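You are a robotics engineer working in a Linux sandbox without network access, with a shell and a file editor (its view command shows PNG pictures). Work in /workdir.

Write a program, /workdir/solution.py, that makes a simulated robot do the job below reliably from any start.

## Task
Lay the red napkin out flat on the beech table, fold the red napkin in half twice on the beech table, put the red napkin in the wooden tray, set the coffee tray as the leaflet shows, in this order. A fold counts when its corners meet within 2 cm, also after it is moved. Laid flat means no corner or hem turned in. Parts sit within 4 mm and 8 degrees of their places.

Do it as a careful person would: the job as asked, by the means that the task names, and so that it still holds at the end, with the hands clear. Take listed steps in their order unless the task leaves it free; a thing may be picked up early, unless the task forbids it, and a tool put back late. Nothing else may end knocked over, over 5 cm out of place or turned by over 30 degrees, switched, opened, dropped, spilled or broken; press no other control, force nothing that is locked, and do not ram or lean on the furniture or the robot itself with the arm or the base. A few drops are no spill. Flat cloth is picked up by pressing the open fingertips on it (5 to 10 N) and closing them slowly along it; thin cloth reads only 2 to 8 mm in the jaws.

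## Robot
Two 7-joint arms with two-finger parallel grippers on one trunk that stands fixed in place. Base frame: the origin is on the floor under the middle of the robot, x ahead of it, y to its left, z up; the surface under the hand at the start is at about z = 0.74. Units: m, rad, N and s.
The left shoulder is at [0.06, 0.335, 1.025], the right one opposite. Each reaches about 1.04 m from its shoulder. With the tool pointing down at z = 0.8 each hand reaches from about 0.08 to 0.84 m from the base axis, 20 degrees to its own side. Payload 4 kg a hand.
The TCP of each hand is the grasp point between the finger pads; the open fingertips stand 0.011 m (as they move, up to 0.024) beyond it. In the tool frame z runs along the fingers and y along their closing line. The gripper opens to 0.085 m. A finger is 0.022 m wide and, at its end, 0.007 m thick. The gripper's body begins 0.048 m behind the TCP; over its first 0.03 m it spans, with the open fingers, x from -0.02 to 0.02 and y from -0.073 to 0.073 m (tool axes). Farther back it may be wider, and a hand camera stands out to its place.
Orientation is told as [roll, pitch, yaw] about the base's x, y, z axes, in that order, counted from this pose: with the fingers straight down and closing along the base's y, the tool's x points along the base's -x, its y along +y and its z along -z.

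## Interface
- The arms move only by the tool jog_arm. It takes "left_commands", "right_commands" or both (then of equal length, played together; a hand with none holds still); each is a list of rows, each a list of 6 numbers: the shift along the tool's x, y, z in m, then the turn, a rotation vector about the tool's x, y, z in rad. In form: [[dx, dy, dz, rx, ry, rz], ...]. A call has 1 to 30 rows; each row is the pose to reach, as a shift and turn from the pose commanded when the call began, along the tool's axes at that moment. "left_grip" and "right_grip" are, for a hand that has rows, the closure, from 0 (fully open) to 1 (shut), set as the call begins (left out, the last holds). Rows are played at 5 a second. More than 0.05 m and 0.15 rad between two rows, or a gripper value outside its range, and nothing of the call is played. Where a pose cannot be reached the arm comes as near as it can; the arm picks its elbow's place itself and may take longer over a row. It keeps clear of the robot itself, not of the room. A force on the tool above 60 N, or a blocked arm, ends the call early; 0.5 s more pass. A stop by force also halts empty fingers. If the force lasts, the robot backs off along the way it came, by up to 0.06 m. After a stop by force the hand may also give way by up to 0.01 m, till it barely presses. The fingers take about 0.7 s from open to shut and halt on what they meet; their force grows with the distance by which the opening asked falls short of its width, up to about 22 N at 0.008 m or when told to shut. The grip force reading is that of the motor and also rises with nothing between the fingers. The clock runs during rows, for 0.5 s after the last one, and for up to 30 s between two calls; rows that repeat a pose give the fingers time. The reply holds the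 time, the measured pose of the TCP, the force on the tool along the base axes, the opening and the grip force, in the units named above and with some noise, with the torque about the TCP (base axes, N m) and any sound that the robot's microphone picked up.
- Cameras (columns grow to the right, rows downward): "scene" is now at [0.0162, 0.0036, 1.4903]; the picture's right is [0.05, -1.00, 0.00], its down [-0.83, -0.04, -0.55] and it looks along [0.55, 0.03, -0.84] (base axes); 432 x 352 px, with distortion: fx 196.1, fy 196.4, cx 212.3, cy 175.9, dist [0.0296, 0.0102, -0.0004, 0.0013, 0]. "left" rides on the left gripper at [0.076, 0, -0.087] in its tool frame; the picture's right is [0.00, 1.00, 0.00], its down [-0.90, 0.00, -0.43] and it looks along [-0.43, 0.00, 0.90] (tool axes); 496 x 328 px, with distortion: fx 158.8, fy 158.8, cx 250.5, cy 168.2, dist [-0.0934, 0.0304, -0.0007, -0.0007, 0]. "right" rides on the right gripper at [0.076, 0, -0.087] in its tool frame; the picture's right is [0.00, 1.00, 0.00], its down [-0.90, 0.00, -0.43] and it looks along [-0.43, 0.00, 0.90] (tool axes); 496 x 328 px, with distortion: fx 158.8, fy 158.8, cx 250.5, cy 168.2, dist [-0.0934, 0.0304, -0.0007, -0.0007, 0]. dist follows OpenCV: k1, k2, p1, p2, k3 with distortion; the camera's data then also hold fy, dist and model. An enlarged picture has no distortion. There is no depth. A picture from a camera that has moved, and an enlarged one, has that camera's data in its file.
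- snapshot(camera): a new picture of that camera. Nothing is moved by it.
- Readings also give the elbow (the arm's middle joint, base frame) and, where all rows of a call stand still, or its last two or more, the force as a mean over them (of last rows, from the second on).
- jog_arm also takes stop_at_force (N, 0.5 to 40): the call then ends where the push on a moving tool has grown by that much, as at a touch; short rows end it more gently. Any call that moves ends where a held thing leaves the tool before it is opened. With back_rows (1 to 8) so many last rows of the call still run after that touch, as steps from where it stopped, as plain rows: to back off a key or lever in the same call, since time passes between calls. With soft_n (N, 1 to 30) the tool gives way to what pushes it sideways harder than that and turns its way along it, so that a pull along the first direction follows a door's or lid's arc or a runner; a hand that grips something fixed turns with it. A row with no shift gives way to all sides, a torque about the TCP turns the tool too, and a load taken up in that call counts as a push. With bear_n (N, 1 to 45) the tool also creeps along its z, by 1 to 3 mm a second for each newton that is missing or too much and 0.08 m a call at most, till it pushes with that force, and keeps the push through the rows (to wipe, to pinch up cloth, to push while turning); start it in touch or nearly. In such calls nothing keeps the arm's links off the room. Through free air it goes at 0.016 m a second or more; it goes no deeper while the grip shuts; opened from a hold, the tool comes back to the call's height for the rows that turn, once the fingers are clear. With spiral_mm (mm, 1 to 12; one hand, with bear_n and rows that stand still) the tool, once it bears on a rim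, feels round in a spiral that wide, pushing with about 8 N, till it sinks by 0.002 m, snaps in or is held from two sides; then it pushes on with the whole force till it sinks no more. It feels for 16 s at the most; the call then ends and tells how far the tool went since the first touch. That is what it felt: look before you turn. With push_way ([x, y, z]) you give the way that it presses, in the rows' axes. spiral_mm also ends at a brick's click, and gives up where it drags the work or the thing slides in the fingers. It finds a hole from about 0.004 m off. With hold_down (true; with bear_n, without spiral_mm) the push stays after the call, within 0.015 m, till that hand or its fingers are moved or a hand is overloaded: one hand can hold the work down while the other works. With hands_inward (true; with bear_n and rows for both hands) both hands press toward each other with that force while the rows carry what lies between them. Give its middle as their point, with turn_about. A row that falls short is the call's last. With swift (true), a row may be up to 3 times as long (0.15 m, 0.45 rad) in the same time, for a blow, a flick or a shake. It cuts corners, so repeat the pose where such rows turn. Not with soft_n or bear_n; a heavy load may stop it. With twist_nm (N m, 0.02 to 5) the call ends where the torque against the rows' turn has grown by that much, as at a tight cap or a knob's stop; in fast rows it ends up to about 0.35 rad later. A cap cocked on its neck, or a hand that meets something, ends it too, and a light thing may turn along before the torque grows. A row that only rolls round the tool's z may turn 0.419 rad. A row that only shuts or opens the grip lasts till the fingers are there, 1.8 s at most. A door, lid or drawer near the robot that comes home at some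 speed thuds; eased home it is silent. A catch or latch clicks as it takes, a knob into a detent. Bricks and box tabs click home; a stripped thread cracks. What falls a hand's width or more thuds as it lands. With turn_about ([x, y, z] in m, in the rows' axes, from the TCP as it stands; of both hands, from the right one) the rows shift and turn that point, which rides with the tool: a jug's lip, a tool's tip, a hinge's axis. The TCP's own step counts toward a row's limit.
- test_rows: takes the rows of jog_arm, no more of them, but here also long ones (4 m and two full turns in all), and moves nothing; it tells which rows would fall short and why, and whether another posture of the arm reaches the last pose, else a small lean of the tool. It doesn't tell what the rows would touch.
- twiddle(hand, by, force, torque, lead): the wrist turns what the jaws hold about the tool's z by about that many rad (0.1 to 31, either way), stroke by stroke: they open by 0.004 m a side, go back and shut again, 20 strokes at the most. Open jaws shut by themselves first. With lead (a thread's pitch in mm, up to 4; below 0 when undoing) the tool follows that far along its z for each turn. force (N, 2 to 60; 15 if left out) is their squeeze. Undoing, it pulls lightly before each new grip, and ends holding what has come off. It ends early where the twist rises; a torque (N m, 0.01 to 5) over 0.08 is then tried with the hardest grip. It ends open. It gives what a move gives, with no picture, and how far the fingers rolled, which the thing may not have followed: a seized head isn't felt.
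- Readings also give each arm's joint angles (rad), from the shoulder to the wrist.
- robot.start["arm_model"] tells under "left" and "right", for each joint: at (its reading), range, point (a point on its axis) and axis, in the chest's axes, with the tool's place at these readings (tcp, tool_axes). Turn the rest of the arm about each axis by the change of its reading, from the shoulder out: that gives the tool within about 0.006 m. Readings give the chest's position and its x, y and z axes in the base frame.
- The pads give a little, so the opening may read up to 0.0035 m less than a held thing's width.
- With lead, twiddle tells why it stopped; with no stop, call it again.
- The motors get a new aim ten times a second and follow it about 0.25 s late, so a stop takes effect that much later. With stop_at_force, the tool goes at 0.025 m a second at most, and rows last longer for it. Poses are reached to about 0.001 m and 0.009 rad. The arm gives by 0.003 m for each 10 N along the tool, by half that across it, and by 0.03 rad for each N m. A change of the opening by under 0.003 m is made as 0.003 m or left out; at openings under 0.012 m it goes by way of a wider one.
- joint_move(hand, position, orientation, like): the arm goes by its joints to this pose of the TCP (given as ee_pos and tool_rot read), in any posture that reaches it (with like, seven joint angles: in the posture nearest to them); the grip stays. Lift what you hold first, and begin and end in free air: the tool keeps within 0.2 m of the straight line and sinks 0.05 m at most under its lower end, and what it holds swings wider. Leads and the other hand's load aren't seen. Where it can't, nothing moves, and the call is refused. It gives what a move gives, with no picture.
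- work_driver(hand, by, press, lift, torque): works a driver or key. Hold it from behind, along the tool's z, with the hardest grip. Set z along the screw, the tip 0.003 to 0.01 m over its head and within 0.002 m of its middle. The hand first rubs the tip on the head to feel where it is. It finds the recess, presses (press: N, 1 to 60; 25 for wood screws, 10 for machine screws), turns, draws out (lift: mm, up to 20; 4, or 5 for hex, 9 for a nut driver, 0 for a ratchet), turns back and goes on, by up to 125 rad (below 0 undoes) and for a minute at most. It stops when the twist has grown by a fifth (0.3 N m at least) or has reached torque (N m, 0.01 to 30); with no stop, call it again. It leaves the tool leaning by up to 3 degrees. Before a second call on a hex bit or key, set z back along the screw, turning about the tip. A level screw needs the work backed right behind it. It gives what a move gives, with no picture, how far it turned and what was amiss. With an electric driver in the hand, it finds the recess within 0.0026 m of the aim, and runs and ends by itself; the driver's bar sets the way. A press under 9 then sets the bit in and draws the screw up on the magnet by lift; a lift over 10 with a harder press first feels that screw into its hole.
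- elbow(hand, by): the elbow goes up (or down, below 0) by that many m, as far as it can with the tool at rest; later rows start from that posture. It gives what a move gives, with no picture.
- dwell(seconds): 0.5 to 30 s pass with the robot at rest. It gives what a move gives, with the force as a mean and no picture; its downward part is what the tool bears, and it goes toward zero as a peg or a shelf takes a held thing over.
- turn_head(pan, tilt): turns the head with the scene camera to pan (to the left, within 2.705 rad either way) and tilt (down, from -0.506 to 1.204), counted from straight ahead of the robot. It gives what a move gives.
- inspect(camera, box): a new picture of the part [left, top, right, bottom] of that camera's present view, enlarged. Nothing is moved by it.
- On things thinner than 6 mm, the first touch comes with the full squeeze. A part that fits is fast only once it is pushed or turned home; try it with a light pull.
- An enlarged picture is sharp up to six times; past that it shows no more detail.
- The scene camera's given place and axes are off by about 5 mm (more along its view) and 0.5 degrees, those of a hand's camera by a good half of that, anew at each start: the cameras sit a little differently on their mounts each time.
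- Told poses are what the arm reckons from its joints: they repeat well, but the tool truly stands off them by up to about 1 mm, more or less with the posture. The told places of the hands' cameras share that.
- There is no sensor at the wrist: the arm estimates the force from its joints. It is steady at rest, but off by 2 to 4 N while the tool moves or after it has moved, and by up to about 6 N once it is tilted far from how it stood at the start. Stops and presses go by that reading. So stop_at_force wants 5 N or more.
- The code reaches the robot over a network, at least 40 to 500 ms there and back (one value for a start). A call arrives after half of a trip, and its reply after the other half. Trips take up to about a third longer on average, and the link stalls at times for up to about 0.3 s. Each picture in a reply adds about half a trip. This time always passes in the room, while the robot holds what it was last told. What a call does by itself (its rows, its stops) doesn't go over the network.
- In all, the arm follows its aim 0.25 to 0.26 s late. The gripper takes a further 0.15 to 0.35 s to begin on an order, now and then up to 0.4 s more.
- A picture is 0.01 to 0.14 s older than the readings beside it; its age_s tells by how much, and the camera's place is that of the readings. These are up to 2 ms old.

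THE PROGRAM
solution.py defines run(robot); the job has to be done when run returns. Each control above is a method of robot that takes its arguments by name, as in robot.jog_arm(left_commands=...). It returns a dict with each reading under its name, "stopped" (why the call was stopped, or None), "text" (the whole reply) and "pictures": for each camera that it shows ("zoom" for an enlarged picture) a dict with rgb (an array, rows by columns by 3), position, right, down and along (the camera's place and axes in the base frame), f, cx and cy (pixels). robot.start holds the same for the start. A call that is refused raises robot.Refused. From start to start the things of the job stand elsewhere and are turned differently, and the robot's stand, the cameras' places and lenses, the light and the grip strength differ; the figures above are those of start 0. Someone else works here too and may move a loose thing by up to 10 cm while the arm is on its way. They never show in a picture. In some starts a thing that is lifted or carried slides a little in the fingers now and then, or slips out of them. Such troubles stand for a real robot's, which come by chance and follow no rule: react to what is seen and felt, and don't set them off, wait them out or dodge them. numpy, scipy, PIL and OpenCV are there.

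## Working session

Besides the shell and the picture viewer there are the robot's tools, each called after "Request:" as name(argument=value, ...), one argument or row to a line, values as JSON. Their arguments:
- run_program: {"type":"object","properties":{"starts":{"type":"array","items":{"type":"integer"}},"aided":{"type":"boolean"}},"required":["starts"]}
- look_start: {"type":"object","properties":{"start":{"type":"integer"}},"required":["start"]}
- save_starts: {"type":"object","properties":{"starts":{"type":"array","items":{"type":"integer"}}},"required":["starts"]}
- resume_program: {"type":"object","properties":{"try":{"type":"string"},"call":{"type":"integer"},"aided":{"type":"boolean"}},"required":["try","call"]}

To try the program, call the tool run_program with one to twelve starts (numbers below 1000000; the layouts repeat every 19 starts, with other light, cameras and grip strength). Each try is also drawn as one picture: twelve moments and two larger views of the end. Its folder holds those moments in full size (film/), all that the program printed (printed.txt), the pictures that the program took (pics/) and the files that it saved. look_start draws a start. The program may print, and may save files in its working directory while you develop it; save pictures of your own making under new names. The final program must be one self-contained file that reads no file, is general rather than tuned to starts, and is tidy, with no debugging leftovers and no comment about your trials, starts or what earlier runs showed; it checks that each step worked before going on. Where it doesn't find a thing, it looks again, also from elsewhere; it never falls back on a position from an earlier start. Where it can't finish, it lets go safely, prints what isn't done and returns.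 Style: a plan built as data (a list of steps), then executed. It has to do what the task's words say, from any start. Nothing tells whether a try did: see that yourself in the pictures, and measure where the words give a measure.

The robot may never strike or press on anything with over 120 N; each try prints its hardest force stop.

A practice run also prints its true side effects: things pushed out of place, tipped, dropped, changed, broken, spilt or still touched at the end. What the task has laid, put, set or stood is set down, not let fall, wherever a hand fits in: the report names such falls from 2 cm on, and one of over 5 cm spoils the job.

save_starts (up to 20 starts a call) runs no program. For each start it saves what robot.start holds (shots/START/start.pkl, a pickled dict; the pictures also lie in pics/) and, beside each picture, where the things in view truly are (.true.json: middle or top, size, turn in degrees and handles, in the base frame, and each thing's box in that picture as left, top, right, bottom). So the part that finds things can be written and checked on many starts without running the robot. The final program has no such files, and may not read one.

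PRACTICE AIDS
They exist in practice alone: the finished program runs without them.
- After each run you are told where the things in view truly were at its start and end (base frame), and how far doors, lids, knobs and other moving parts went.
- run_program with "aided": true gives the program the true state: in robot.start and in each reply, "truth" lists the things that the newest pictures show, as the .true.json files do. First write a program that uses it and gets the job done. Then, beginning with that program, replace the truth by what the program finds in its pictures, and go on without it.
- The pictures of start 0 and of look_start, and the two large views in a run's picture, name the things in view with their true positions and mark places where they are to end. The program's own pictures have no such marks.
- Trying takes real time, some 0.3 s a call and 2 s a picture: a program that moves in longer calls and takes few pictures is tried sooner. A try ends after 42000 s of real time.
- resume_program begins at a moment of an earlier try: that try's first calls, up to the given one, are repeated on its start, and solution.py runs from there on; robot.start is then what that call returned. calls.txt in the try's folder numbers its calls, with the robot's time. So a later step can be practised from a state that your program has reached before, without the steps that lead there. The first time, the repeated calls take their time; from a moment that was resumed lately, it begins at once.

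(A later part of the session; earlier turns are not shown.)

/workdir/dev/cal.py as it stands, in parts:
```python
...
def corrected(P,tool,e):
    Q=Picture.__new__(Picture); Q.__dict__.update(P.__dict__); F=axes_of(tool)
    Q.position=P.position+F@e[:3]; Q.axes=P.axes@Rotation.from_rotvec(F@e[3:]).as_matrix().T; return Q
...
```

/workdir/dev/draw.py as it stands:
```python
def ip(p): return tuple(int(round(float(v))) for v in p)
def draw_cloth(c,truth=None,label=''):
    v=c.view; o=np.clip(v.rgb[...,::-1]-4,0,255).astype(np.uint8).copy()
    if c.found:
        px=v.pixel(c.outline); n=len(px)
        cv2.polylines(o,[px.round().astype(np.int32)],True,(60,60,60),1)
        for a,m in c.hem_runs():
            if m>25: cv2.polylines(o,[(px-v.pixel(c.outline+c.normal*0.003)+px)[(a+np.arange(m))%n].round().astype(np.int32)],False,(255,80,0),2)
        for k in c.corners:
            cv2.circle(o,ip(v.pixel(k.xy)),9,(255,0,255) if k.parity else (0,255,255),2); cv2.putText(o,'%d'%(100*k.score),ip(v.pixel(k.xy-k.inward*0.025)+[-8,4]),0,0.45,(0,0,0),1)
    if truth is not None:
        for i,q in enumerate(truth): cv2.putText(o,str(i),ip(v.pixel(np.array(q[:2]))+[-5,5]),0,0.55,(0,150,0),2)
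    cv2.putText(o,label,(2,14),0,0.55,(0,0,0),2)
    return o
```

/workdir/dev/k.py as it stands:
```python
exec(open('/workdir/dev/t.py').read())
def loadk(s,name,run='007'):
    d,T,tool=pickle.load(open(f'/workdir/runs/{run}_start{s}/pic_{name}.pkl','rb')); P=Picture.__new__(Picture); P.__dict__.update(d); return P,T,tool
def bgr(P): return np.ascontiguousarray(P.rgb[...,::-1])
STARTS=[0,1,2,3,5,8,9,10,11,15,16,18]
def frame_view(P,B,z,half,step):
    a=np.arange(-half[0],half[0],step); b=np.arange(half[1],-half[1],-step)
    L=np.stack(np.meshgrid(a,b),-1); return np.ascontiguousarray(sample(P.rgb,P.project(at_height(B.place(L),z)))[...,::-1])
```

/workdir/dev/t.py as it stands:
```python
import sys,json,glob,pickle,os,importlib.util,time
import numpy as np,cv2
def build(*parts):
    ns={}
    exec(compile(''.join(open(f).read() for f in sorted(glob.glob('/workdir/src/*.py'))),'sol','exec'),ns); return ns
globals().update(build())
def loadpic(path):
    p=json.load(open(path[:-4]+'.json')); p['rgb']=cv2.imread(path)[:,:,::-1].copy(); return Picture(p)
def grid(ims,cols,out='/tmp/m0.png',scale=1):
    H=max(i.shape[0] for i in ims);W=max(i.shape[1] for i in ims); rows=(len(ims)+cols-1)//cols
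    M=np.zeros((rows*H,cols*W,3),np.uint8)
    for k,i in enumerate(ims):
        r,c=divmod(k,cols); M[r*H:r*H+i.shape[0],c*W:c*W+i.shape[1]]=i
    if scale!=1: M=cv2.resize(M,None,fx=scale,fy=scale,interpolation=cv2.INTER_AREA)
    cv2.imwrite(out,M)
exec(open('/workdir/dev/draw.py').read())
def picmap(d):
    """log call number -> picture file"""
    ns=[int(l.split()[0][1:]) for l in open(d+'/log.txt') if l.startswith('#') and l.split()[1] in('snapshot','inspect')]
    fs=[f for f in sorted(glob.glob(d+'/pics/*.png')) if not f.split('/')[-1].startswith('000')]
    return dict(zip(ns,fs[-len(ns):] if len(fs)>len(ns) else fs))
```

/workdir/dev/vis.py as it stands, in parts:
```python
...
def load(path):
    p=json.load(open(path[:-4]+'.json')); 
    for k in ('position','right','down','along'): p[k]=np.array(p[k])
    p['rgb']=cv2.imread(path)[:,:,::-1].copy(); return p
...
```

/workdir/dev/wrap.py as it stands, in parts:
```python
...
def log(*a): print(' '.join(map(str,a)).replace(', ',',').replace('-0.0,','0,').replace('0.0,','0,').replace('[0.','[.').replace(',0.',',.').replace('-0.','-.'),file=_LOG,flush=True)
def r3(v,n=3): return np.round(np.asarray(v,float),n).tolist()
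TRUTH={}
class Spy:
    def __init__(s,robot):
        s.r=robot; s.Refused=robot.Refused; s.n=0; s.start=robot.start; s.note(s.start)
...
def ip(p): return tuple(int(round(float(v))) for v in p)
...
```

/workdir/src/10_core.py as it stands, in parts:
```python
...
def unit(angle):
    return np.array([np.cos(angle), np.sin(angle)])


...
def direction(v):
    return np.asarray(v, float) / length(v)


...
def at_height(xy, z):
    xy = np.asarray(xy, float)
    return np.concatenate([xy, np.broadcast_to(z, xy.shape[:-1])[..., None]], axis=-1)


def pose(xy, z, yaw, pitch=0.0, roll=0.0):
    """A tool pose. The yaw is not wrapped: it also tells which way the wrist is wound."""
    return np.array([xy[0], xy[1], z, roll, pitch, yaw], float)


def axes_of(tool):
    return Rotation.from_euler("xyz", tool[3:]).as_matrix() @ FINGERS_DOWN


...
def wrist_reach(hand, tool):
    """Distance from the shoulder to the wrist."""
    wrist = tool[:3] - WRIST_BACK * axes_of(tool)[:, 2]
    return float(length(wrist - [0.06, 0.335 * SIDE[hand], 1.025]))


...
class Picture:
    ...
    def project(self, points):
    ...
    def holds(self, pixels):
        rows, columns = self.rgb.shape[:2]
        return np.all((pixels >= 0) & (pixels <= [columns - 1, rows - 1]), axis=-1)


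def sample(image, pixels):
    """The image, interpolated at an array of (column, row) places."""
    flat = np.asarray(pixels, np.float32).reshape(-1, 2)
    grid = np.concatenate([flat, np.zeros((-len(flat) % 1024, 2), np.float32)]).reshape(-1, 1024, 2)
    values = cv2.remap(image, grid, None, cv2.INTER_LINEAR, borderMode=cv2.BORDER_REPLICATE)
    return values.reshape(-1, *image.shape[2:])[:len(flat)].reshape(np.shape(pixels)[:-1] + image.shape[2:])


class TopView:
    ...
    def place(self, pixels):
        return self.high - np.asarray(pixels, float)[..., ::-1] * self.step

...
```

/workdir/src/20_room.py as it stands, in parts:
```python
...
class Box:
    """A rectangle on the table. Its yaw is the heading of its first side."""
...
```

```bash
cd /workdir && sed -i "s/^R0=.*/R0={'saucer':((-0.064,0.0),0.027),'tumbler':((0.042,0.036),0.022),'dish':((0.086,-0.024),0.021),'bottle':((0.016,-0.044),0.016)}/" dev/cal.py && python3 dev/cal.py | cut -c1-90 | head -13 && cat > dev/k2.py <<'EOF'
__name__='x'
exec(open('/workdir/dev/cal.py').read())
CAL=pickle.load(open('/workdir/dev/cal.pkl','rb'))
def loadc(s,n):
    P,T,tool=loadk(s,n); return corrected(P,tool,CAL[s][3:]),T,tool
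FULL={'saucer':'coffee saucer','cup':'guest cup','tumbler':'small water tumbler','dish':'brass sweet dish','lid':'domed dish lid','bottle':'lemon cologne bottle'}
def circle(c,r,z,n=72):
    a=np.linspace(0,2*np.pi,n,endpoint=False); return np.c_[c[0]+r*np.cos(a),c[1]+r*np.sin(a),np.full(n,z)]
def section(P,c,step=0.0002,half=0.055,top=0.095):
    """picture drawn on the vertical plane through the axis, facing the camera, with a grid"""
    d=direction(np.array(c[:2])-P.position[:2]); u=np.array([d[1],-d[0]])
    a=np.arange(-half,half,step); b=np.arange(top,-0.015,-step); A,Bz=np.meshgrid(a,b)
    im=np.ascontiguousarray(sample(P.rgb,P.project(np.dstack([c[0]+A*u[0],c[1]+A*u[1],0.744+Bz])))[...,::-1])
    for k in range(-5,6):
        for j in range(0,10): cv2.circle(im,ip(((k*0.01+half)/step,(top-j*0.01)/step)),1,(0,0,255) if k and j else (255,0,255),-1)
    return im
EOF
python3 - <<'EOF'
exec(open('/workdir/dev/k2.py').read())
ims=[]
for s,n,k in ((9,'side_saucer','saucer'),(9,'side_dish','dish'),(9,'side_lid','bottle'),(5,'side_lid','lid'),(9,'side_dish','tumbler'),(5,'side_lid','cup')):
    P,T,tool=loadc(s,n); c=T[FULL[k]]['centre']; ims.append(section(P,c)); print(k,np.round(P.position-c,3))
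grid(ims,3)
EOF
```

```text
rings [[-64.4   0.2]
 [ 41.9  36.2]
 [ 86.2 -24.2]
 [ 15.7 -44. ]] 0.7437754367608137
0 [-0.8 -0.8] 0.2 [-1.8  1.6  4.2] [0.03 0.19 0.21] rms px 0.19 [[0.18, 0.18, 0.19, 0.2], 
1 [ 0.7 -0.7] -0.12 [-0.5 -0.1  0.7] [ 0.15  0.11 -0.1 ] rms px 0.14 [[0.23, 0.22, 0.24, 0
2 [ 0.1 -0.3] -0.02 [0.7 2.4 0.1] [-0.07  0.1  -0.03] rms px 0.15 [[0.29, 0.25, 0.26, 0.27
3 [-0.6  0.7] -0.07 [-1.3 -3.5 -1.6] [ 0.19  0.04 -0.15] rms px 0.12 [[0.31, 0.3, 0.29, 0.
5 [ 0.7 -0. ] -0.02 [-4.5 -2.   7.2] [ 0.16  0.08 -0.04] rms px 0.16 [[0.1, 0.12, 0.15, 0.
8 [-1.1  0.1] -0.07 [ 1.9  2.3 -4. ] [-0.06  0.07 -0.05] rms px 0.12 [[0.25, 0.22, 0.26, 0
9 [ 0.4 -0.9] 0.04 [ 0.3 -0.8 -2. ] [0.05 0.02 0.15] rms px 0.15 [[0.28, 0.22, 0.29, 0.31]
10 [0.2 0.5] -0.11 [ 2.   2.  -2.6] [-0.01  0.07 -0.08] rms px 0.11 [[0.27, 0.23, 0.26, 0.
11 [-0.1  0.4] 0.04 [-0.6 -1.1  0.9] [0.08 0.08 0.01] rms px 0.11 [[0.26, 0.23, 0.28, 0.28
saucer [-0.038  0.223  0.094]
dish [0.04  0.294 0.091]
bottle [0.009 0.349 0.064]
lid [-0.081  0.329  0.078]
tumbler [0.061 0.215 0.068]
cup [-0.097  0.436  0.077]
```

View /tmp/m0.png

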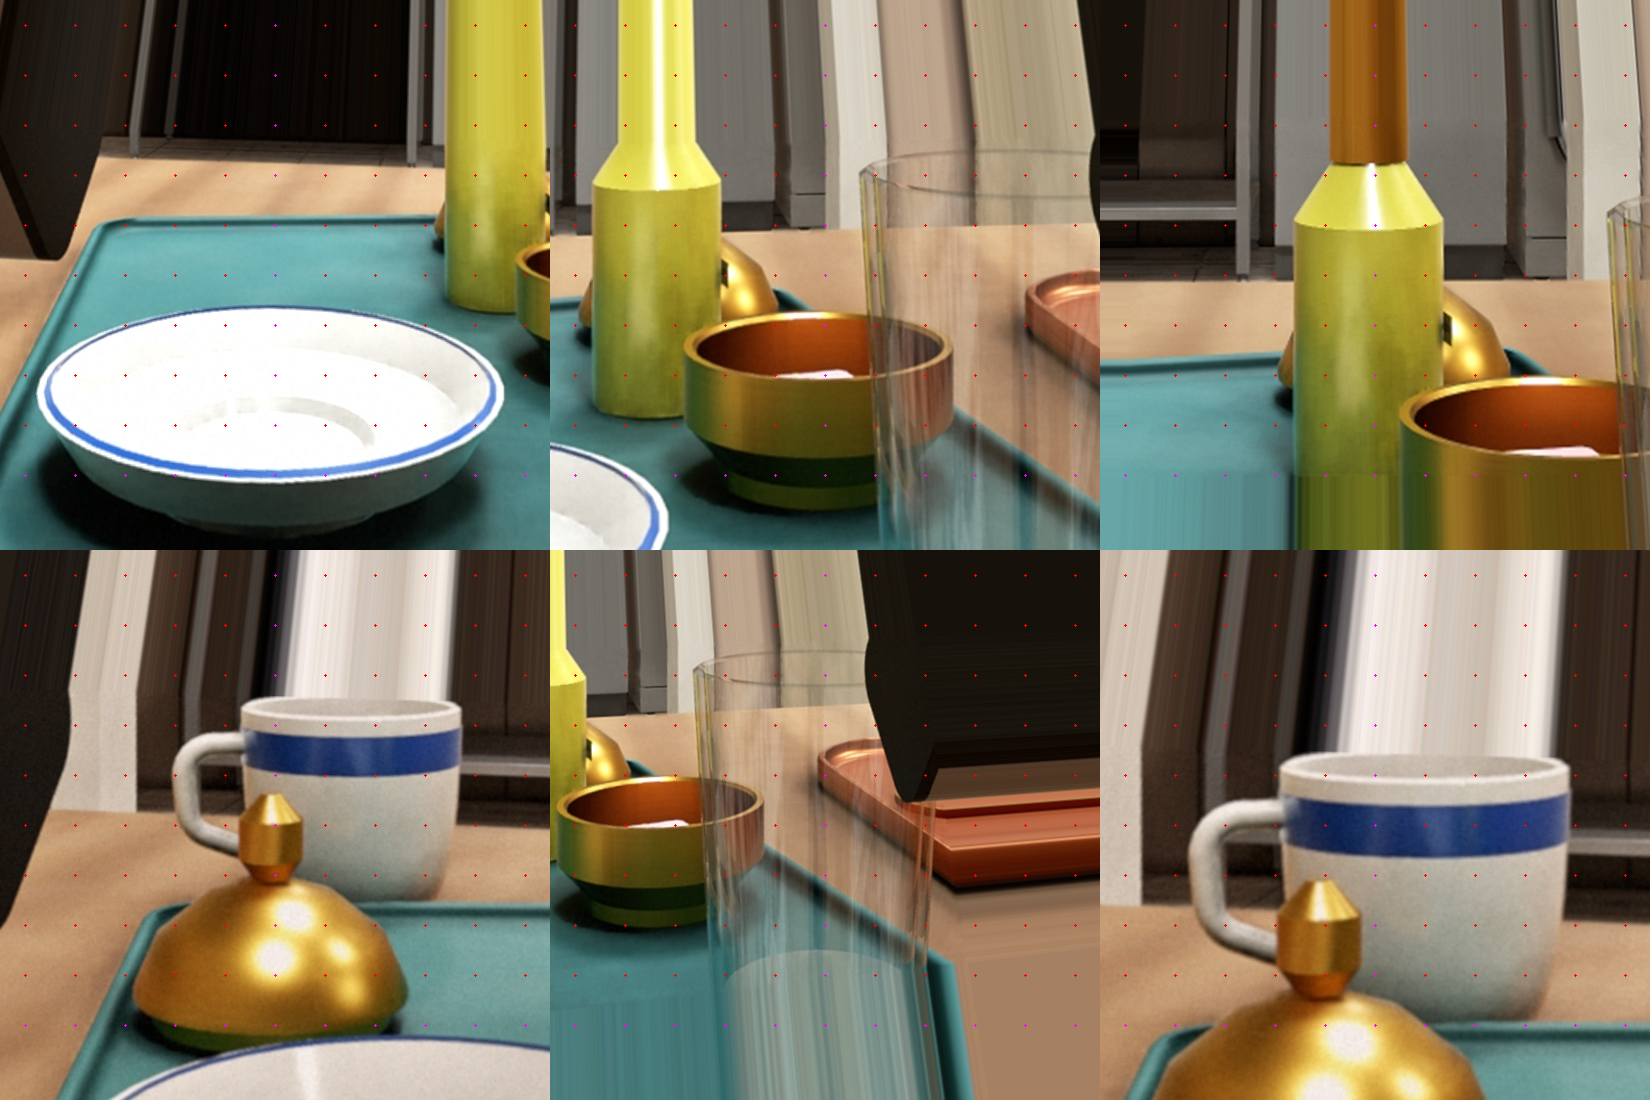

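```bash
cd /workdir && cat >> dev/k2.py <<'EOF'
class Edges:
    def __init__(self,picture,blur=1.0,noise=0.008):
        self.picture=picture
        image=cv2.GaussianBlur(np.log(picture.rgb.astype(np.float32)+20),(0,0),blur)
        gy,gx=np.gradient(image,axis=(0,1))
        xx,yy,xy=(cv2.GaussianBlur((a*b).sum(axis=2),(0,0),blur) for a,b in((gx,gx),(gy,gy),(gx,gy)))
        self.field=np.dstack([yy-xx,-2*xy])/(xx+yy+(noise/blur)**2)[...,None]
    def support(self,points,tangents):
        px=self.picture.project(points); d=self.picture.project(points+1e-4*tangents)-px
        a=2*np.arctan2(d[...,1],d[...,0]); f=sample(self.field.astype(np.float32),px)
        return (f[...,0]*np.cos(a)+f[...,1]*np.sin(a))*self.picture.holds(px)
def ctang(n=72):
    a=np.linspace(0,2*np.pi,n,endpoint=False); return np.c_[-np.sin(a),np.cos(a),np.zeros(n)]
EOF
python3 - <<'EOF'
exec(open('/workdir/dev/k2.py').read())
ims=[]
rs=np.arange(0.002,0.05,0.0002); zs=np.arange(0.085,-0.005,-0.0002); a=np.linspace(0,2*np.pi,60,endpoint=False)
for k,views in (('saucer',['saucer','side_saucer','K0z']),('cup',['cup','K0z','K1z']),('tumbler',['tumbler','K0z','K1z']),('dish',['dish','side_dish','bottle']),('lid',['lid','bottle','K1z']),('bottle',['bottle','lid','K1z'])):
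    acc=0
    for s in (0,1,2,15,18):
        for n in views:
            P,T,tool=loadc(s,n); c=T[FULL[k]]['centre']; E=Edges(P,0.7,0.02)
            Rr,Z=np.meshgrid(rs,zs); pts=np.stack([c[0]+Rr[...,None]*np.cos(a),c[1]+Rr[...,None]*np.sin(a),0.744+Z[...,None]+0*a],-1)
            acc=acc+E.support(pts,ctang(60)).mean(-1)/15
    im=cv2.applyColorMap(np.clip(acc*300,0,255).astype(np.uint8),cv2.COLORMAP_INFERNO)
    for r in range(1,5):
        for z in range(0,9): cv2.circle(im,ip(((r*0.01-0.002)/0.0002,(0.085-z*0.01)/0.0002)),1,(0,255,0),-1)
    ims.append(im); mx=(acc==ndimage.maximum_filter(acc,9))&(acc>0.25)
    print(k,sorted([(round(float(acc[i,j]),2),round(float(rs[j]*1000),1),round(float(zs[i]*1000),1)) for i,j in zip(*np.nonzero(mx))])[::-1][:10])
grid(ims,6)
EOF
```

```text
saucer [(0.92, 45.4, 19.4), (0.6, 20.2, 8.0), (0.59, 46.6, 13.6), (0.56, 49.8, 7.2), (0.49, 19.6, 4.4), (0.47, 43.4, 2.0), (0.47, 43.2, -5.0), (0.46, 43.8, -1.6), (0.45, 49.8, -3.2), (0.38, 45.6, 40.0)]
cup [(0.49, 35.4, 40.4), (0.49, 33.2, 32.0), (0.49, 32.8, 29.4), (0.44, 31.0, 10.8), (0.44, 30.4, 12.2), (0.41, 33.6, 2.2), (0.31, 40.2, 76.2), (0.31, 40.0, 74.0), (0.31, 39.6, 71.8), (0.31, 16.6, 10.0)]
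tumbler [(0.58, 21.0, 1.4), (0.51, 24.0, 70.2), (0.51, 19.2, 6.8), (0.48, 22.0, 19.6), (0.47, 23.0, 15.6), (0.4, 14.8, 37.2), (0.4, 14.8, 35.0), (0.31, 36.4, -3.8), (0.28, 15.8, 18.6)]
dish [(0.88, 24.6, 26.4), (0.87, 26.4, 26.6), (0.66, 18.2, 4.0), (0.62, 18.2, -0.8), (0.59, 11.2, 22.0), (0.58, 17.8, 7.2), (0.58, 17.4, 8.6), (0.57, 25.6, 12.0), (0.56, 25.0, 31.6), (0.56, 24.2, 14.8)]
lid [(0.89, 27.0, 6.6), (0.53, 18.4, 26.2), (0.43, 7.4, 41.2), (0.41, 6.4, 38.4), (0.36, 5.2, 30.4), (0.34, 9.2, -1.8), (0.34, 7.8, -5.0), (0.33, 4.2, 33.0), (0.25, 2.4, 45.6)]
bottle [(0.67, 7.6, 77.2), (0.64, 15.0, 52.2), (0.61, 5.8, 80.8), (0.55, 7.6, 64.2), (0.5, 16.0, 37.6), (0.49, 16.0, 42.0), (0.45, 14.8, 32.2), (0.4, 16.2, 6.8), (0.4, 15.2, 2.2), (0.4, 14.6, -1.0)]
```

View /tmp/m0.png

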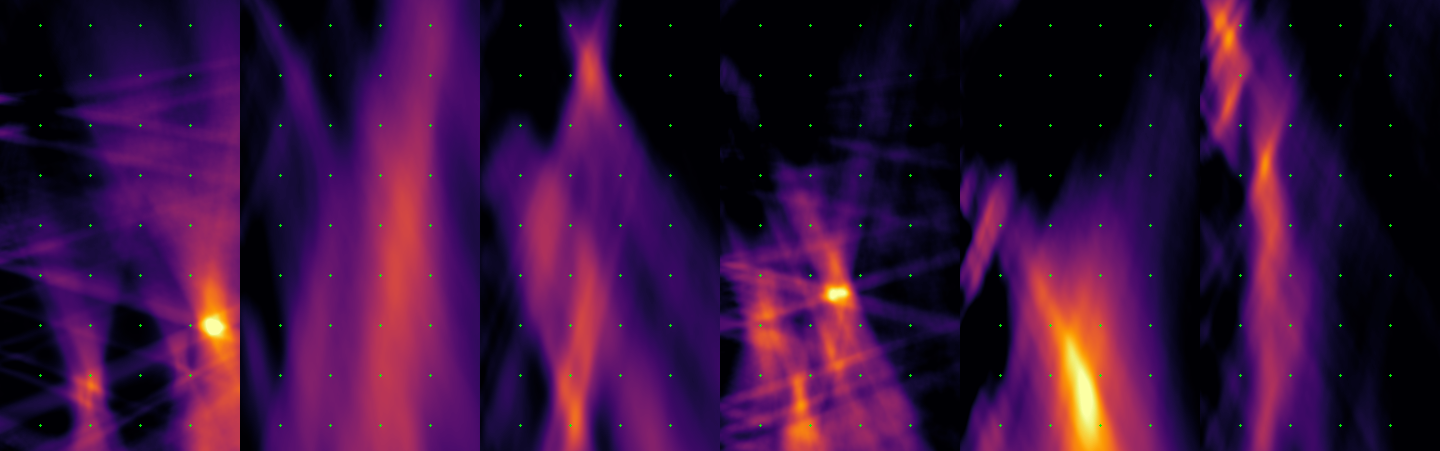

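```bash
cd /workdir && python3 - <<'EOF'
exec(open('/workdir/dev/k2.py').read())
grid([bgr(loadc(s,'K1z')[0]) for s in STARTS],4,scale=0.85)
grid([bgr(loadc(s,'tumbler')[0]) for s in STARTS],4,out='/tmp/m1.png',scale=0.85)
EOF
```

```text
(no output)
```

View /tmp/m0.png

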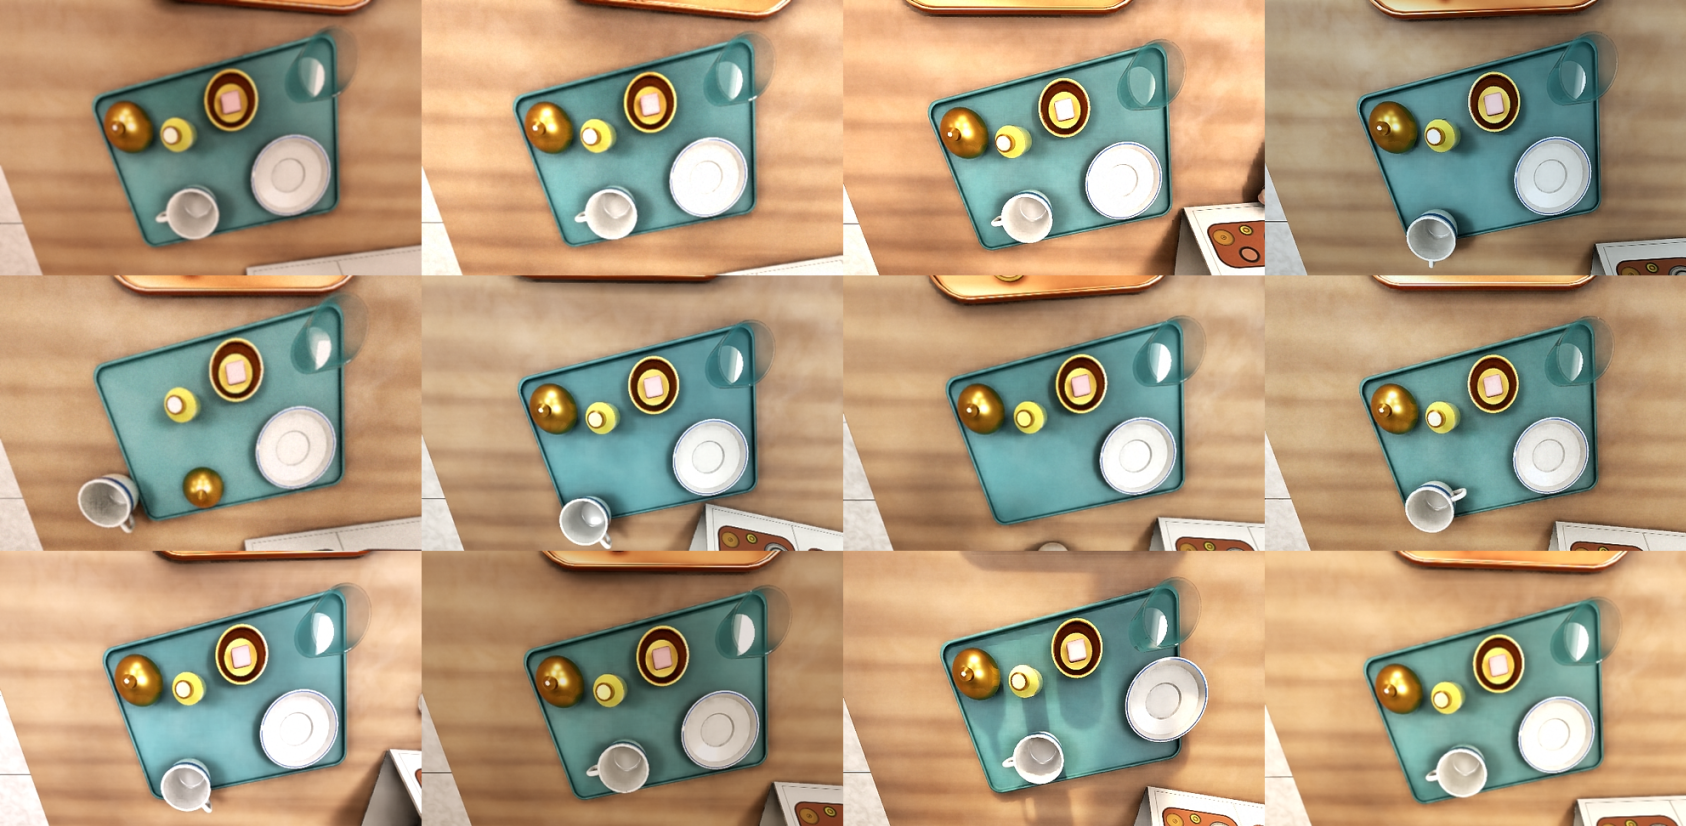

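View /tmp/m1.png

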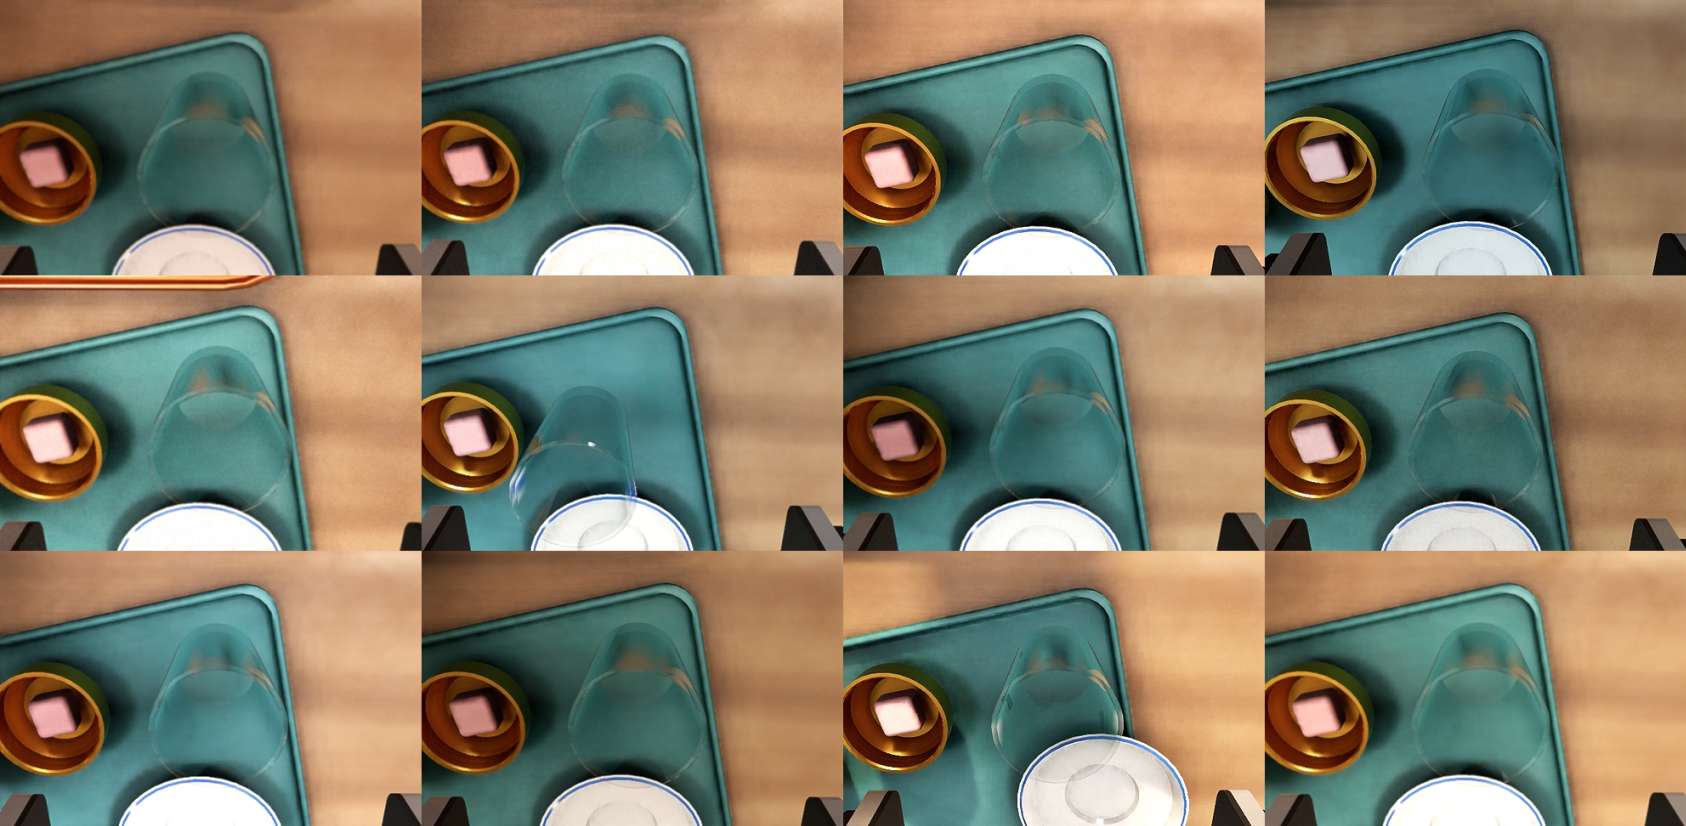

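```bash
cd /workdir && python3 - <<'EOF'
exec(open('/workdir/dev/k2.py').read())
ims=[]
for s in (0,2,9,16):
    P,T,tool=loadc(s,'bottle'); t=T[FULL['bottle']]; B=Box(t['centre'][:2],np.radians(t['yaw']),(1,1))
    a=np.radians(np.arange(-180,0,0.5)); z=np.arange(0.055,0,-0.00015); A,Z=np.meshgrid(a,z)
    im=np.ascontiguousarray(sample(P.rgb,P.project(at_height(B.place(0.0153*np.stack([np.cos(A),np.sin(A)],-1)),0.744+Z)))[...,::-1])
    for k in range(0,360,60):
        for j in range(6): cv2.circle(im,ip((k,(0.055-0.01*j)/0.00015)),1,(0,0,255),-1)
    ims.append(im)
for k,z,h in (('cup',0.791,0.054),('dish',0.759,0.027)):
  for s in (0,2,9,16):
    P,T,tool=loadc(s,k); t=T[FULL[k]]; y=np.radians(t['yaw']); B=Box(t['centre'][:2]-0.008*unit(y)*(k=='cup'),y,(1,1))
    im=frame_view(P,B,z-0.744+t['foot_top_z'][0],(h,h),h/180)
    for a in range(-5,6):
        for b in range(-5,6): cv2.circle(im,ip((180+a*0.01/(h/180),180+b*0.01/(h/180))),1,(0,0,255),-1)
    ims.append(im)
grid(ims,4)
EOF
```

```text
(no output)
```

View /tmp/m0.png

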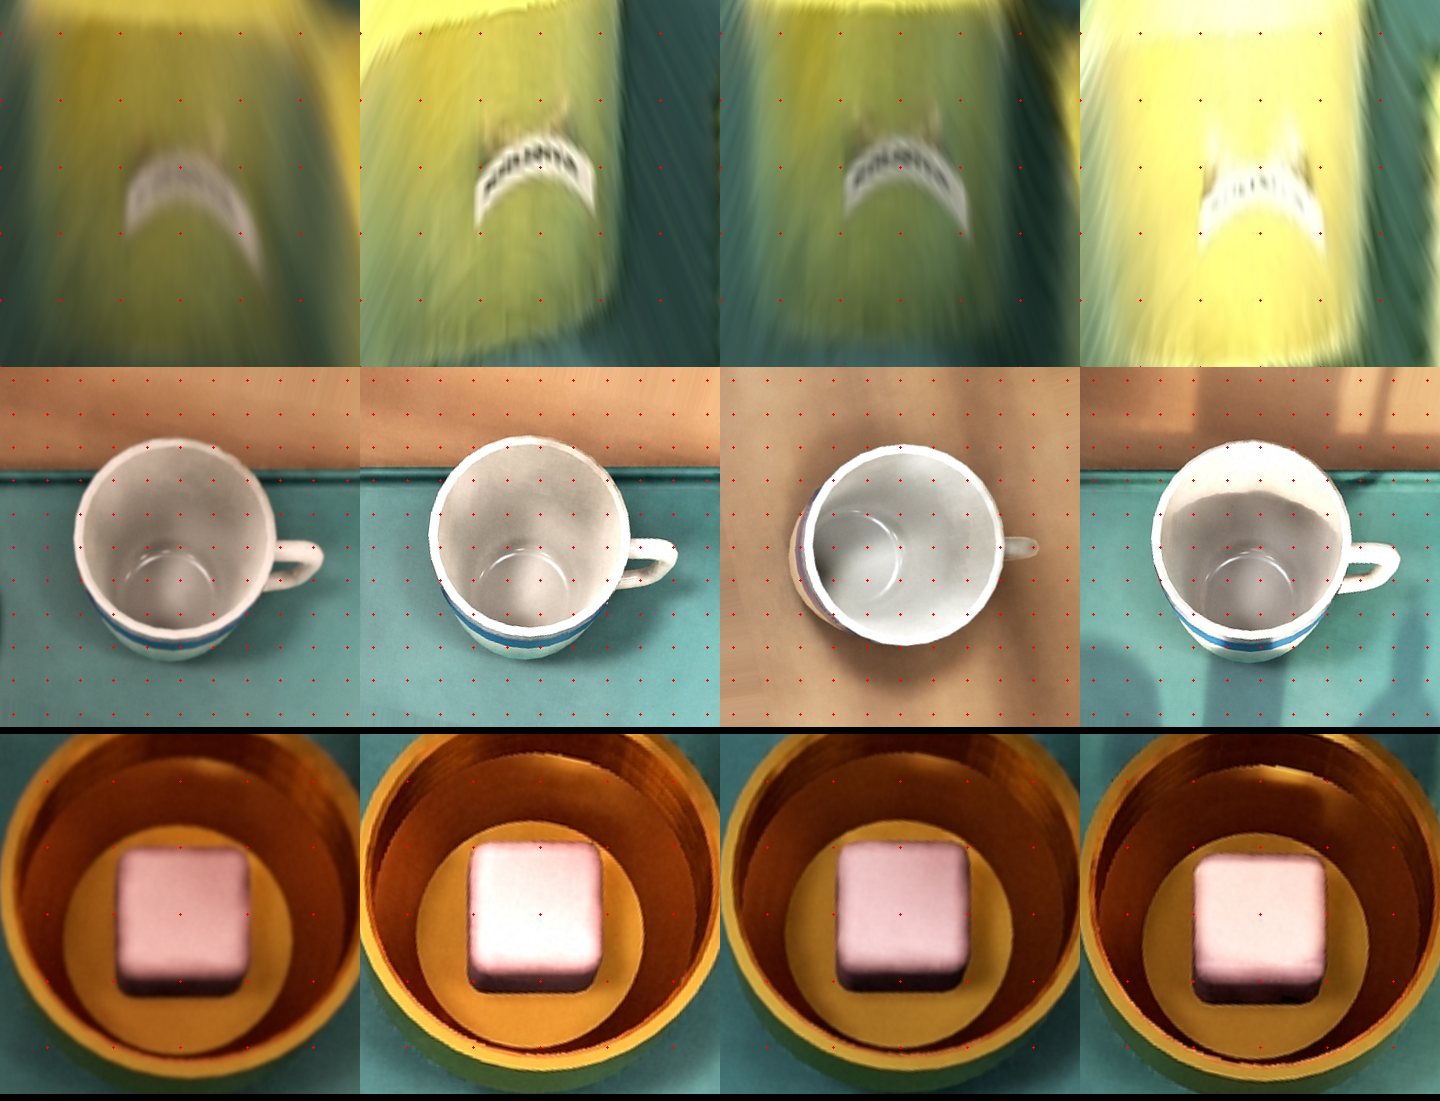

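```bash
cd /workdir && cat dev/ik.py && python3 - <<'EOF'
import pickle,numpy as np
s=pickle.load(open('/workdir/shots/0/start.pkl','rb'))
for k,v in s['arm_model']['right'].items() if isinstance(s['arm_model']['right'],dict) else enumerate(s['arm_model']['right']): print(k,v)
print(s.keys())
EOF
grep -h "reach" runs/*/log.txt | cut -c1-260 | sort | uniq -c | sort -rn | head -20; grep -rh "test_rows" runs/*/calls.txt | head -3
```

```text
import numpy as np,pickle
from scipy.spatial.transform import Rotation as Rot
from scipy.optimize import least_squares
AM=pickle.load(open('/workdir/shots/0/start.pkl','rb'))['arm_model']
def fk(h,q):
    m=AM[h]; R=np.eye(3); t=np.zeros(3); pts=[]
    for i in range(7):
        p=np.array(m['point'][i]); pts.append(R@p+t+[0,0,1.0248])
        Ri=Rot.from_rotvec(np.array(m['axis'][i])*(q[i]-m['at'][i])).as_matrix()
        t=t+R@(p-Ri@p); R=R@Ri
    return R@m['tcp']+t+[0,0,1.0248], R@np.array(m['tool_axes']).T, pts
def ik(h,p,R,q0=None,free7=True):
    m=AM[h]; lo,hi=np.array(m['range']).T.copy()
    if free7: lo[6],hi[6]=-20,20
    q0=np.array(m['at'] if q0 is None else q0)
    def f(q):
        a,b,_=fk(h,q); return np.r_[a-p,0.3*Rot.from_matrix(b.T@R).as_rotvec(),0.001*(q-q0)[:6]]
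    r=least_squares(f,q0,bounds=(lo,hi)); return r.x,np.linalg.norm(r.fun[:6])
if __name__=='__main__':
    R=np.diag([-1.,1,-1])
    for z in (0.765,0.95,1.05,1.10):
        print('z',z)
        for x in (0.16,0.22,0.35,0.55,0.65):
            print('  x',x,[ (lambda q,e:f'{y}: j6 {q[5]:.2f} j7 {q[6]:.2f}'+(' X' if e>0.002 else ''))(*ik('left',np.array([x,y,z]),R)) for y in (-0.25,-0.1,0.05,0.22,0.45)])
at [-0.34156, 0.57788, -1.00723, 1.48318, 0.49288, 1.35158, 2.44189]
range [[-3.05433, 3.05433], [-2.19911, 2.19911], [-3.05433, 3.05433], [0.03491, 2.53073], [-3.05433, 3.05433], [-2.04204, 2.04204], [-3.05433, 3.05433]]
point [[0.06, -0.33, -0.1284], [0.0582, -0.3351, 0.0], [0.1644, -0.3796, 0.1762], [0.2695, -0.4133, 0.3554], [0.4221, -0.2777, 0.313], [0.5011, -0.211, 0.29], [0.501, -0.2108, 0.1225]]
axis [[0.0, 0.0, 1.0], [0.3349, 0.9423, 0.0], [-0.5147, 0.183, -0.8376], [-0.4883, 0.7404, 0.4618], [-0.747, -0.6283, 0.2174], [-0.6437, 0.7653, 0.0], [0.0, 0.0, 1.0]]
slides [False, False, False, False, False, False, False]
tcp [0.501, -0.2108, -0.0195]
tool_axes [[-1.0, 0.0004, 0.0], [0.0004, 1.0, 0.0001], [0.0, 0.0, -1.0]]
dict_keys(['stopped', 'text', 'time', 'left_ee_pos', 'left_tool_rot', 'left_contact_force', 'left_ft_torque', 'left_finger_gap', 'left_grasp_force', 'left_joint angles', 'left_elbow', 'right_ee_pos', 'right_tool_rot', 'right_contact_force', 'right_ft_torque', 'right_finger_gap', 'right_grasp_force', 'right_joint angles', 'right_elbow', 'chest position', 'chest axes', 'head pan, tilt', 'pictures', 'arm_model'])
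      2      ['left hand out of reach, approached as far as the arm can: row 5 (row 5: joint 1 at its end (1 is at the shoulder); short by 0.058 m and 0.017 rad)']
      1      ['right hand out of reach, approached as far as the arm can: row 6 (row 6: joint 4 at its end (1 is at the shoulder); short by 0.073 m and 0.157 rad)']
      1      ['right hand out of reach, approached as far as the arm can: row 5 (row 5: the arm would meet the other arm; short by 0.011 m and 0.07 rad)']
      1      ['right hand out of reach, approached as far as the arm can: row 5 (row 5: joint 4 at its end (1 is at the shoulder); short by 0.014 m and 0.035 rad)']
      1      ['right hand out of reach, approached as far as the arm can: row 4 (row 4: the arm would meet the other arm; short by 0.034 m and 0.175 rad)']
      1      ['right hand out of reach, approached as far as the arm can: row 2 (row 2: the arm would meet the other arm; short by 0.086 m and 0.262 rad)']
      1      ['right hand out of reach, approached as far as the arm can: row 1 (row 1: the arm would meet the other arm; short by 0.042 m and 0.087 rad)']
      1      ['right hand out of reach, approached as far as the arm can: row 1 (row 1: the arm would meet the other arm; short by 0.022 m and 0.07 rad)']
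      1      ['right hand out of reach, approached as far as the arm can: row 1 (row 1: the arm would meet the other arm; short by 0.017 m and 0.105 rad)']
      1      ['left hand out of reach,approached as far as the arm can: row 3 (row 3: the arm would meet the other arm; short by 0.009 m and 0.017 rad)']
      1      ['left hand out of reach, approached as far as the arm can: row 6 (row 6: joint 4 at its end (1 is at the shoulder); short by 0.056 m and 0.105 rad)']
      1      ['left hand out of reach, approached as far as the arm can: row 6 (row 6: joint 4 at its end (1 is at the shoulder); short by 0.054 m and 0.105 rad)']
      1      ['left hand out of reach, approached as far as the arm can: row 5 (row 5: the arm would meet the other arm; short by 0.013 m and 0.035 rad)', 'right hand out of reach, approached as far as the arm can: row 5 (row 5: the arm would meet the other arm; short
      1      ['left hand out of reach, approached as far as the arm can: row 5 (row 5: joint 4 at its end (1 is at the shoulder); short by 0.035 m and 0.087 rad)']
      1      ['left hand out of reach, approached as far as the arm can: row 5 (row 5: joint 4 at its end (1 is at the shoulder); short by 0.028 m and 0.105 rad)']
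      1      ['left hand out of reach, approached as far as the arm can: row 5 (row 5: joint 4 at its end (1 is at the shoulder); short by 0.028 m and 0.07 rad)']
      1      ['left hand out of reach, approached as far as the arm can: row 5 (row 5: joint 4 at its end (1 is at the shoulder); short by 0.024 m and 0.087 rad)']
      1      ['left hand out of reach, approached as far as the arm can: row 3 (row 3: joint 1 at its end (1 is at the shoulder); short by 0.0 m and 0.0 rad)']
      1      ['left hand out of reach, approached as far as the arm can: row 2 (row 2: the arm would meet the other arm; short by 0.014 m and 0.035 rad)']
      1      ['left hand out of reach, approached as far as the arm can: row 2 (row 2: joint 1 at its end (1 is at the shoulder); short by 0.009 m and 0.0 rad)']
```

```bash
cd /workdir && python3 - <<'EOF'
exec(open('/workdir/dev/t.py').read())
import sys; sys.path.insert(0,'/workdir/dev'); import ik
for name,c in (('pick0',(0.54,-0.227)),('pick5',(0.54,-0.377)),('pick16',(0.53,-0.243)),('pick18',(0.59,-0.227)),('place0',(0.31,-0.205)),('place8',(0.292,-0.37))):
    print(name)
    for az in (0,45,70,90,110,135,-90,-45):
        a=np.radians(az); out=[]
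        for flip in (0,1):
            # closing axis radial: tool y along +-unit(a)
            yaw=a-np.pi/2-np.pi*flip; t=pose(np.array(c)+0.047*unit(a),0.765,yaw,0,-0.68*(1-2*flip))
            q,e=ik.ik('right',t[:3],axes_of(t)); out.append('yaw %.1f reach %.2f q%s %s'%(yaw,wrist_reach('right',t),np.round(q,1).tolist(),'X' if e>0.002 else ''))
        print('  ',az,np.round(axes_of(t)[:,2],2),out[0])
EOF
```

```text
pick0
   0 [-0.63 -0.   -0.78] yaw -1.6 reach 0.73 q[0.1, 1.5, -0.2, 0.3, 0.1, 2.0, 1.4] 
   45 [-0.44 -0.44 -0.78] yaw -0.8 reach 0.71 q[0.3, 1.4, -0.6, 0.6, 0.8, 1.9, 1.8] 
   70 [-0.22 -0.59 -0.78] yaw -0.3 reach 0.66 q[0.3, 1.3, -0.6, 1.0, 0.9, 1.7, 1.9] 
   90 [ 0.   -0.63 -0.78] yaw 0.0 reach 0.59 q[0.3, 1.2, -0.6, 1.3, 1.0, 1.5, 1.9] 
   110 [ 0.22 -0.59 -0.78] yaw 0.3 reach 0.52 q[0.3, 1.1, -0.7, 1.6, 1.2, 1.4, 2.0] 
   135 [ 0.44 -0.44 -0.78] yaw 0.8 reach 0.42 q[0.2, 1.0, -0.8, 2.0, 1.6, 1.3, 1.9] 
   -90 [-0.    0.63 -0.78] yaw -3.1 reach 0.50 q[-0.8, 1.2, -0.9, 1.6, 0.3, 0.7, 0.0] 
   -45 [-0.44  0.44 -0.78] yaw -2.4 reach 0.65 q[-0.4, 1.4, -0.9, 0.9, 0.3, 1.5, 0.6] 
pick5
   0 [-0.63 -0.   -0.78] yaw -1.6 reach 0.72 q[-0.1, 1.5, -0.5, 0.3, 0.5, 2.0, 1.5] 
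   45 [-0.44 -0.44 -0.78] yaw -0.8 reach 0.66 q[-0.0, 1.3, -0.6, 0.9, 0.8, 1.7, 1.9] 
   70 [-0.22 -0.59 -0.78] yaw -0.3 reach 0.59 q[0.0, 1.2, -0.6, 1.3, 1.0, 1.5, 1.9] 
   90 [ 0.   -0.63 -0.78] yaw 0.0 reach 0.52 q[0.0, 1.1, -0.6, 1.6, 1.2, 1.4, 2.0] 
   110 [ 0.22 -0.59 -0.78] yaw 0.3 reach 0.44 q[-0.0, 1.0, -0.7, 1.9, 1.4, 1.3, 1.9] 
   135 [ 0.44 -0.44 -0.78] yaw 0.8 reach 0.34 q[-0.2, 1.0, -0.8, 2.2, 1.8, 1.3, 1.9] 
   -90 [-0.    0.63 -0.78] yaw -3.1 reach 0.56 q[-1.0, 1.2, -0.9, 1.4, 0.2, 1.0, 0.3] 
   -45 [-0.44  0.44 -0.78] yaw -2.4 reach 0.69 q[-0.5, 1.4, -0.8, 0.7, 0.4, 1.7, 0.8] 
pick16
   0 [-0.63 -0.   -0.78] yaw -1.6 reach 0.72 q[-0.0, 1.5, -0.8, 0.4, 0.6, 2.0, 1.3] 
   45 [-0.44 -0.44 -0.78] yaw -0.8 reach 0.69 q[0.2, 1.4, -0.6, 0.7, 0.8, 1.9, 1.7] 
   70 [-0.22 -0.59 -0.78] yaw -0.3 reach 0.64 q[0.3, 1.2, -0.6, 1.0, 0.9, 1.7, 1.9] 
   90 [ 0.   -0.63 -0.78] yaw 0.0 reach 0.58 q[0.3, 1.1, -0.6, 1.4, 1.0, 1.5, 1.9] 
   110 [ 0.22 -0.59 -0.78] yaw 0.3 reach 0.50 q[0.3, 1.1, -0.7, 1.7, 1.2, 1.4, 1.9] 
   135 [ 0.44 -0.44 -0.78] yaw 0.8 reach 0.40 q[0.2, 1.0, -0.8, 2.0, 1.6, 1.3, 1.9] 
   -90 [-0.    0.63 -0.78] yaw -3.1 reach 0.49 q[-0.8, 1.2, -0.9, 1.7, 0.3, 0.8, 0.0] 
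   -45 [-0.44  0.44 -0.78] yaw -2.4 reach 0.65 q[-0.4, 1.3, -0.8, 1.0, 0.3, 1.5, 0.6] 
pick18
   0 [-0.63 -0.   -0.78] yaw -1.6 reach 0.78 q[0.1, 1.5, -0.1, 0.2, 0.0, 2.0, 1.4] X
   45 [-0.44 -0.44 -0.78] yaw -0.8 reach 0.75 q[0.4, 1.5, 0.3, 0.2, 0.0, 2.0, 2.1] X
   70 [-0.22 -0.59 -0.78] yaw -0.3 reach 0.70 q[0.4, 1.4, -0.5, 0.6, 0.9, 1.8, 2.1] 
   90 [ 0.   -0.63 -0.78] yaw 0.0 reach 0.64 q[0.3, 1.2, -0.6, 1.1, 1.0, 1.6, 2.1] 
   110 [ 0.22 -0.59 -0.78] yaw 0.3 reach 0.56 q[0.3, 1.1, -0.6, 1.4, 1.2, 1.4, 2.1] 
   135 [ 0.44 -0.44 -0.78] yaw 0.8 reach 0.46 q[0.2, 1.0, -0.7, 1.8, 1.6, 1.3, 2.1] 
   -90 [-0.    0.63 -0.78] yaw -3.1 reach 0.55 q[-0.7, 1.2, -0.9, 1.5, 0.3, 0.9, 0.0] 
   -45 [-0.44  0.44 -0.78] yaw -2.4 reach 0.70 q[-0.3, 1.5, -0.9, 0.6, 0.4, 1.7, 0.6] 
place0
   0 [-0.63 -0.   -0.78] yaw -1.6 reach 0.51 q[-0.2, 1.1, -0.8, 1.6, 0.5, 1.3, 0.8] 
   45 [-0.44 -0.44 -0.78] yaw -0.8 reach 0.52 q[0.2, 1.1, -0.8, 1.6, 0.7, 1.5, 1.1] 
   70 [-0.22 -0.59 -0.78] yaw -0.3 reach 0.49 q[0.3, 1.1, -0.8, 1.7, 0.8, 1.5, 1.2] 
   90 [ 0.   -0.63 -0.78] yaw 0.0 reach 0.45 q[0.5, 1.1, -0.8, 1.9, 0.9, 1.4, 1.3] 
   110 [ 0.22 -0.59 -0.78] yaw 0.3 reach 0.39 q[0.6, 1.1, -0.9, 2.0, 1.1, 1.4, 1.3] 
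   135 [ 0.44 -0.44 -0.78] yaw 0.8 reach 0.31 q[0.7, 1.1, -0.9, 2.3, 1.3, 1.4, 1.2] 
   -90 [-0.    0.63 -0.78] yaw -3.1 reach 0.27 q[-1.0, 1.1, -0.9, 2.4, 0.5, 0.2, -0.1] 
   -45 [-0.44  0.44 -0.78] yaw -2.4 reach 0.42 q[-0.7, 1.1, -0.9, 1.9, 0.3, 0.9, 0.5] 
place8
   0 [-0.63 -0.   -0.78] yaw -1.6 reach 0.48 q[-0.5, 1.1, -0.7, 1.7, 0.5, 1.3, 1.1] 
   45 [-0.44 -0.44 -0.78] yaw -0.8 reach 0.43 q[-0.2, 1.0, -0.7, 1.9, 0.8, 1.3, 1.2] 
   70 [-0.22 -0.59 -0.78] yaw -0.3 reach 0.37 q[-0.0, 1.0, -0.8, 2.1, 1.0, 1.3, 1.2] 
   90 [ 0.   -0.63 -0.78] yaw 0.0 reach 0.31 q[0.1, 1.1, -0.9, 2.3, 1.2, 1.3, 1.1] 
   110 [ 0.22 -0.59 -0.78] yaw 0.3 reach 0.24 q[0.3, 1.1, -0.9, 2.5, 1.3, 1.4, 1.0] 
   135 [ 0.44 -0.44 -0.78] yaw 0.8 reach 0.15 q[0.3, 1.6, -1.3, 2.5, 1.3, 2.0, 0.9] X
   -90 [-0.    0.63 -0.78] yaw -3.1 reach 0.36 q[-1.4, 1.0, -0.7, 2.1, 0.2, 0.7, 0.6] 
   -45 [-0.44  0.44 -0.78] yaw -2.4 reach 0.45 q[-0.9, 1.0, -0.7, 1.8, 0.3, 1.1, 0.9] 
```

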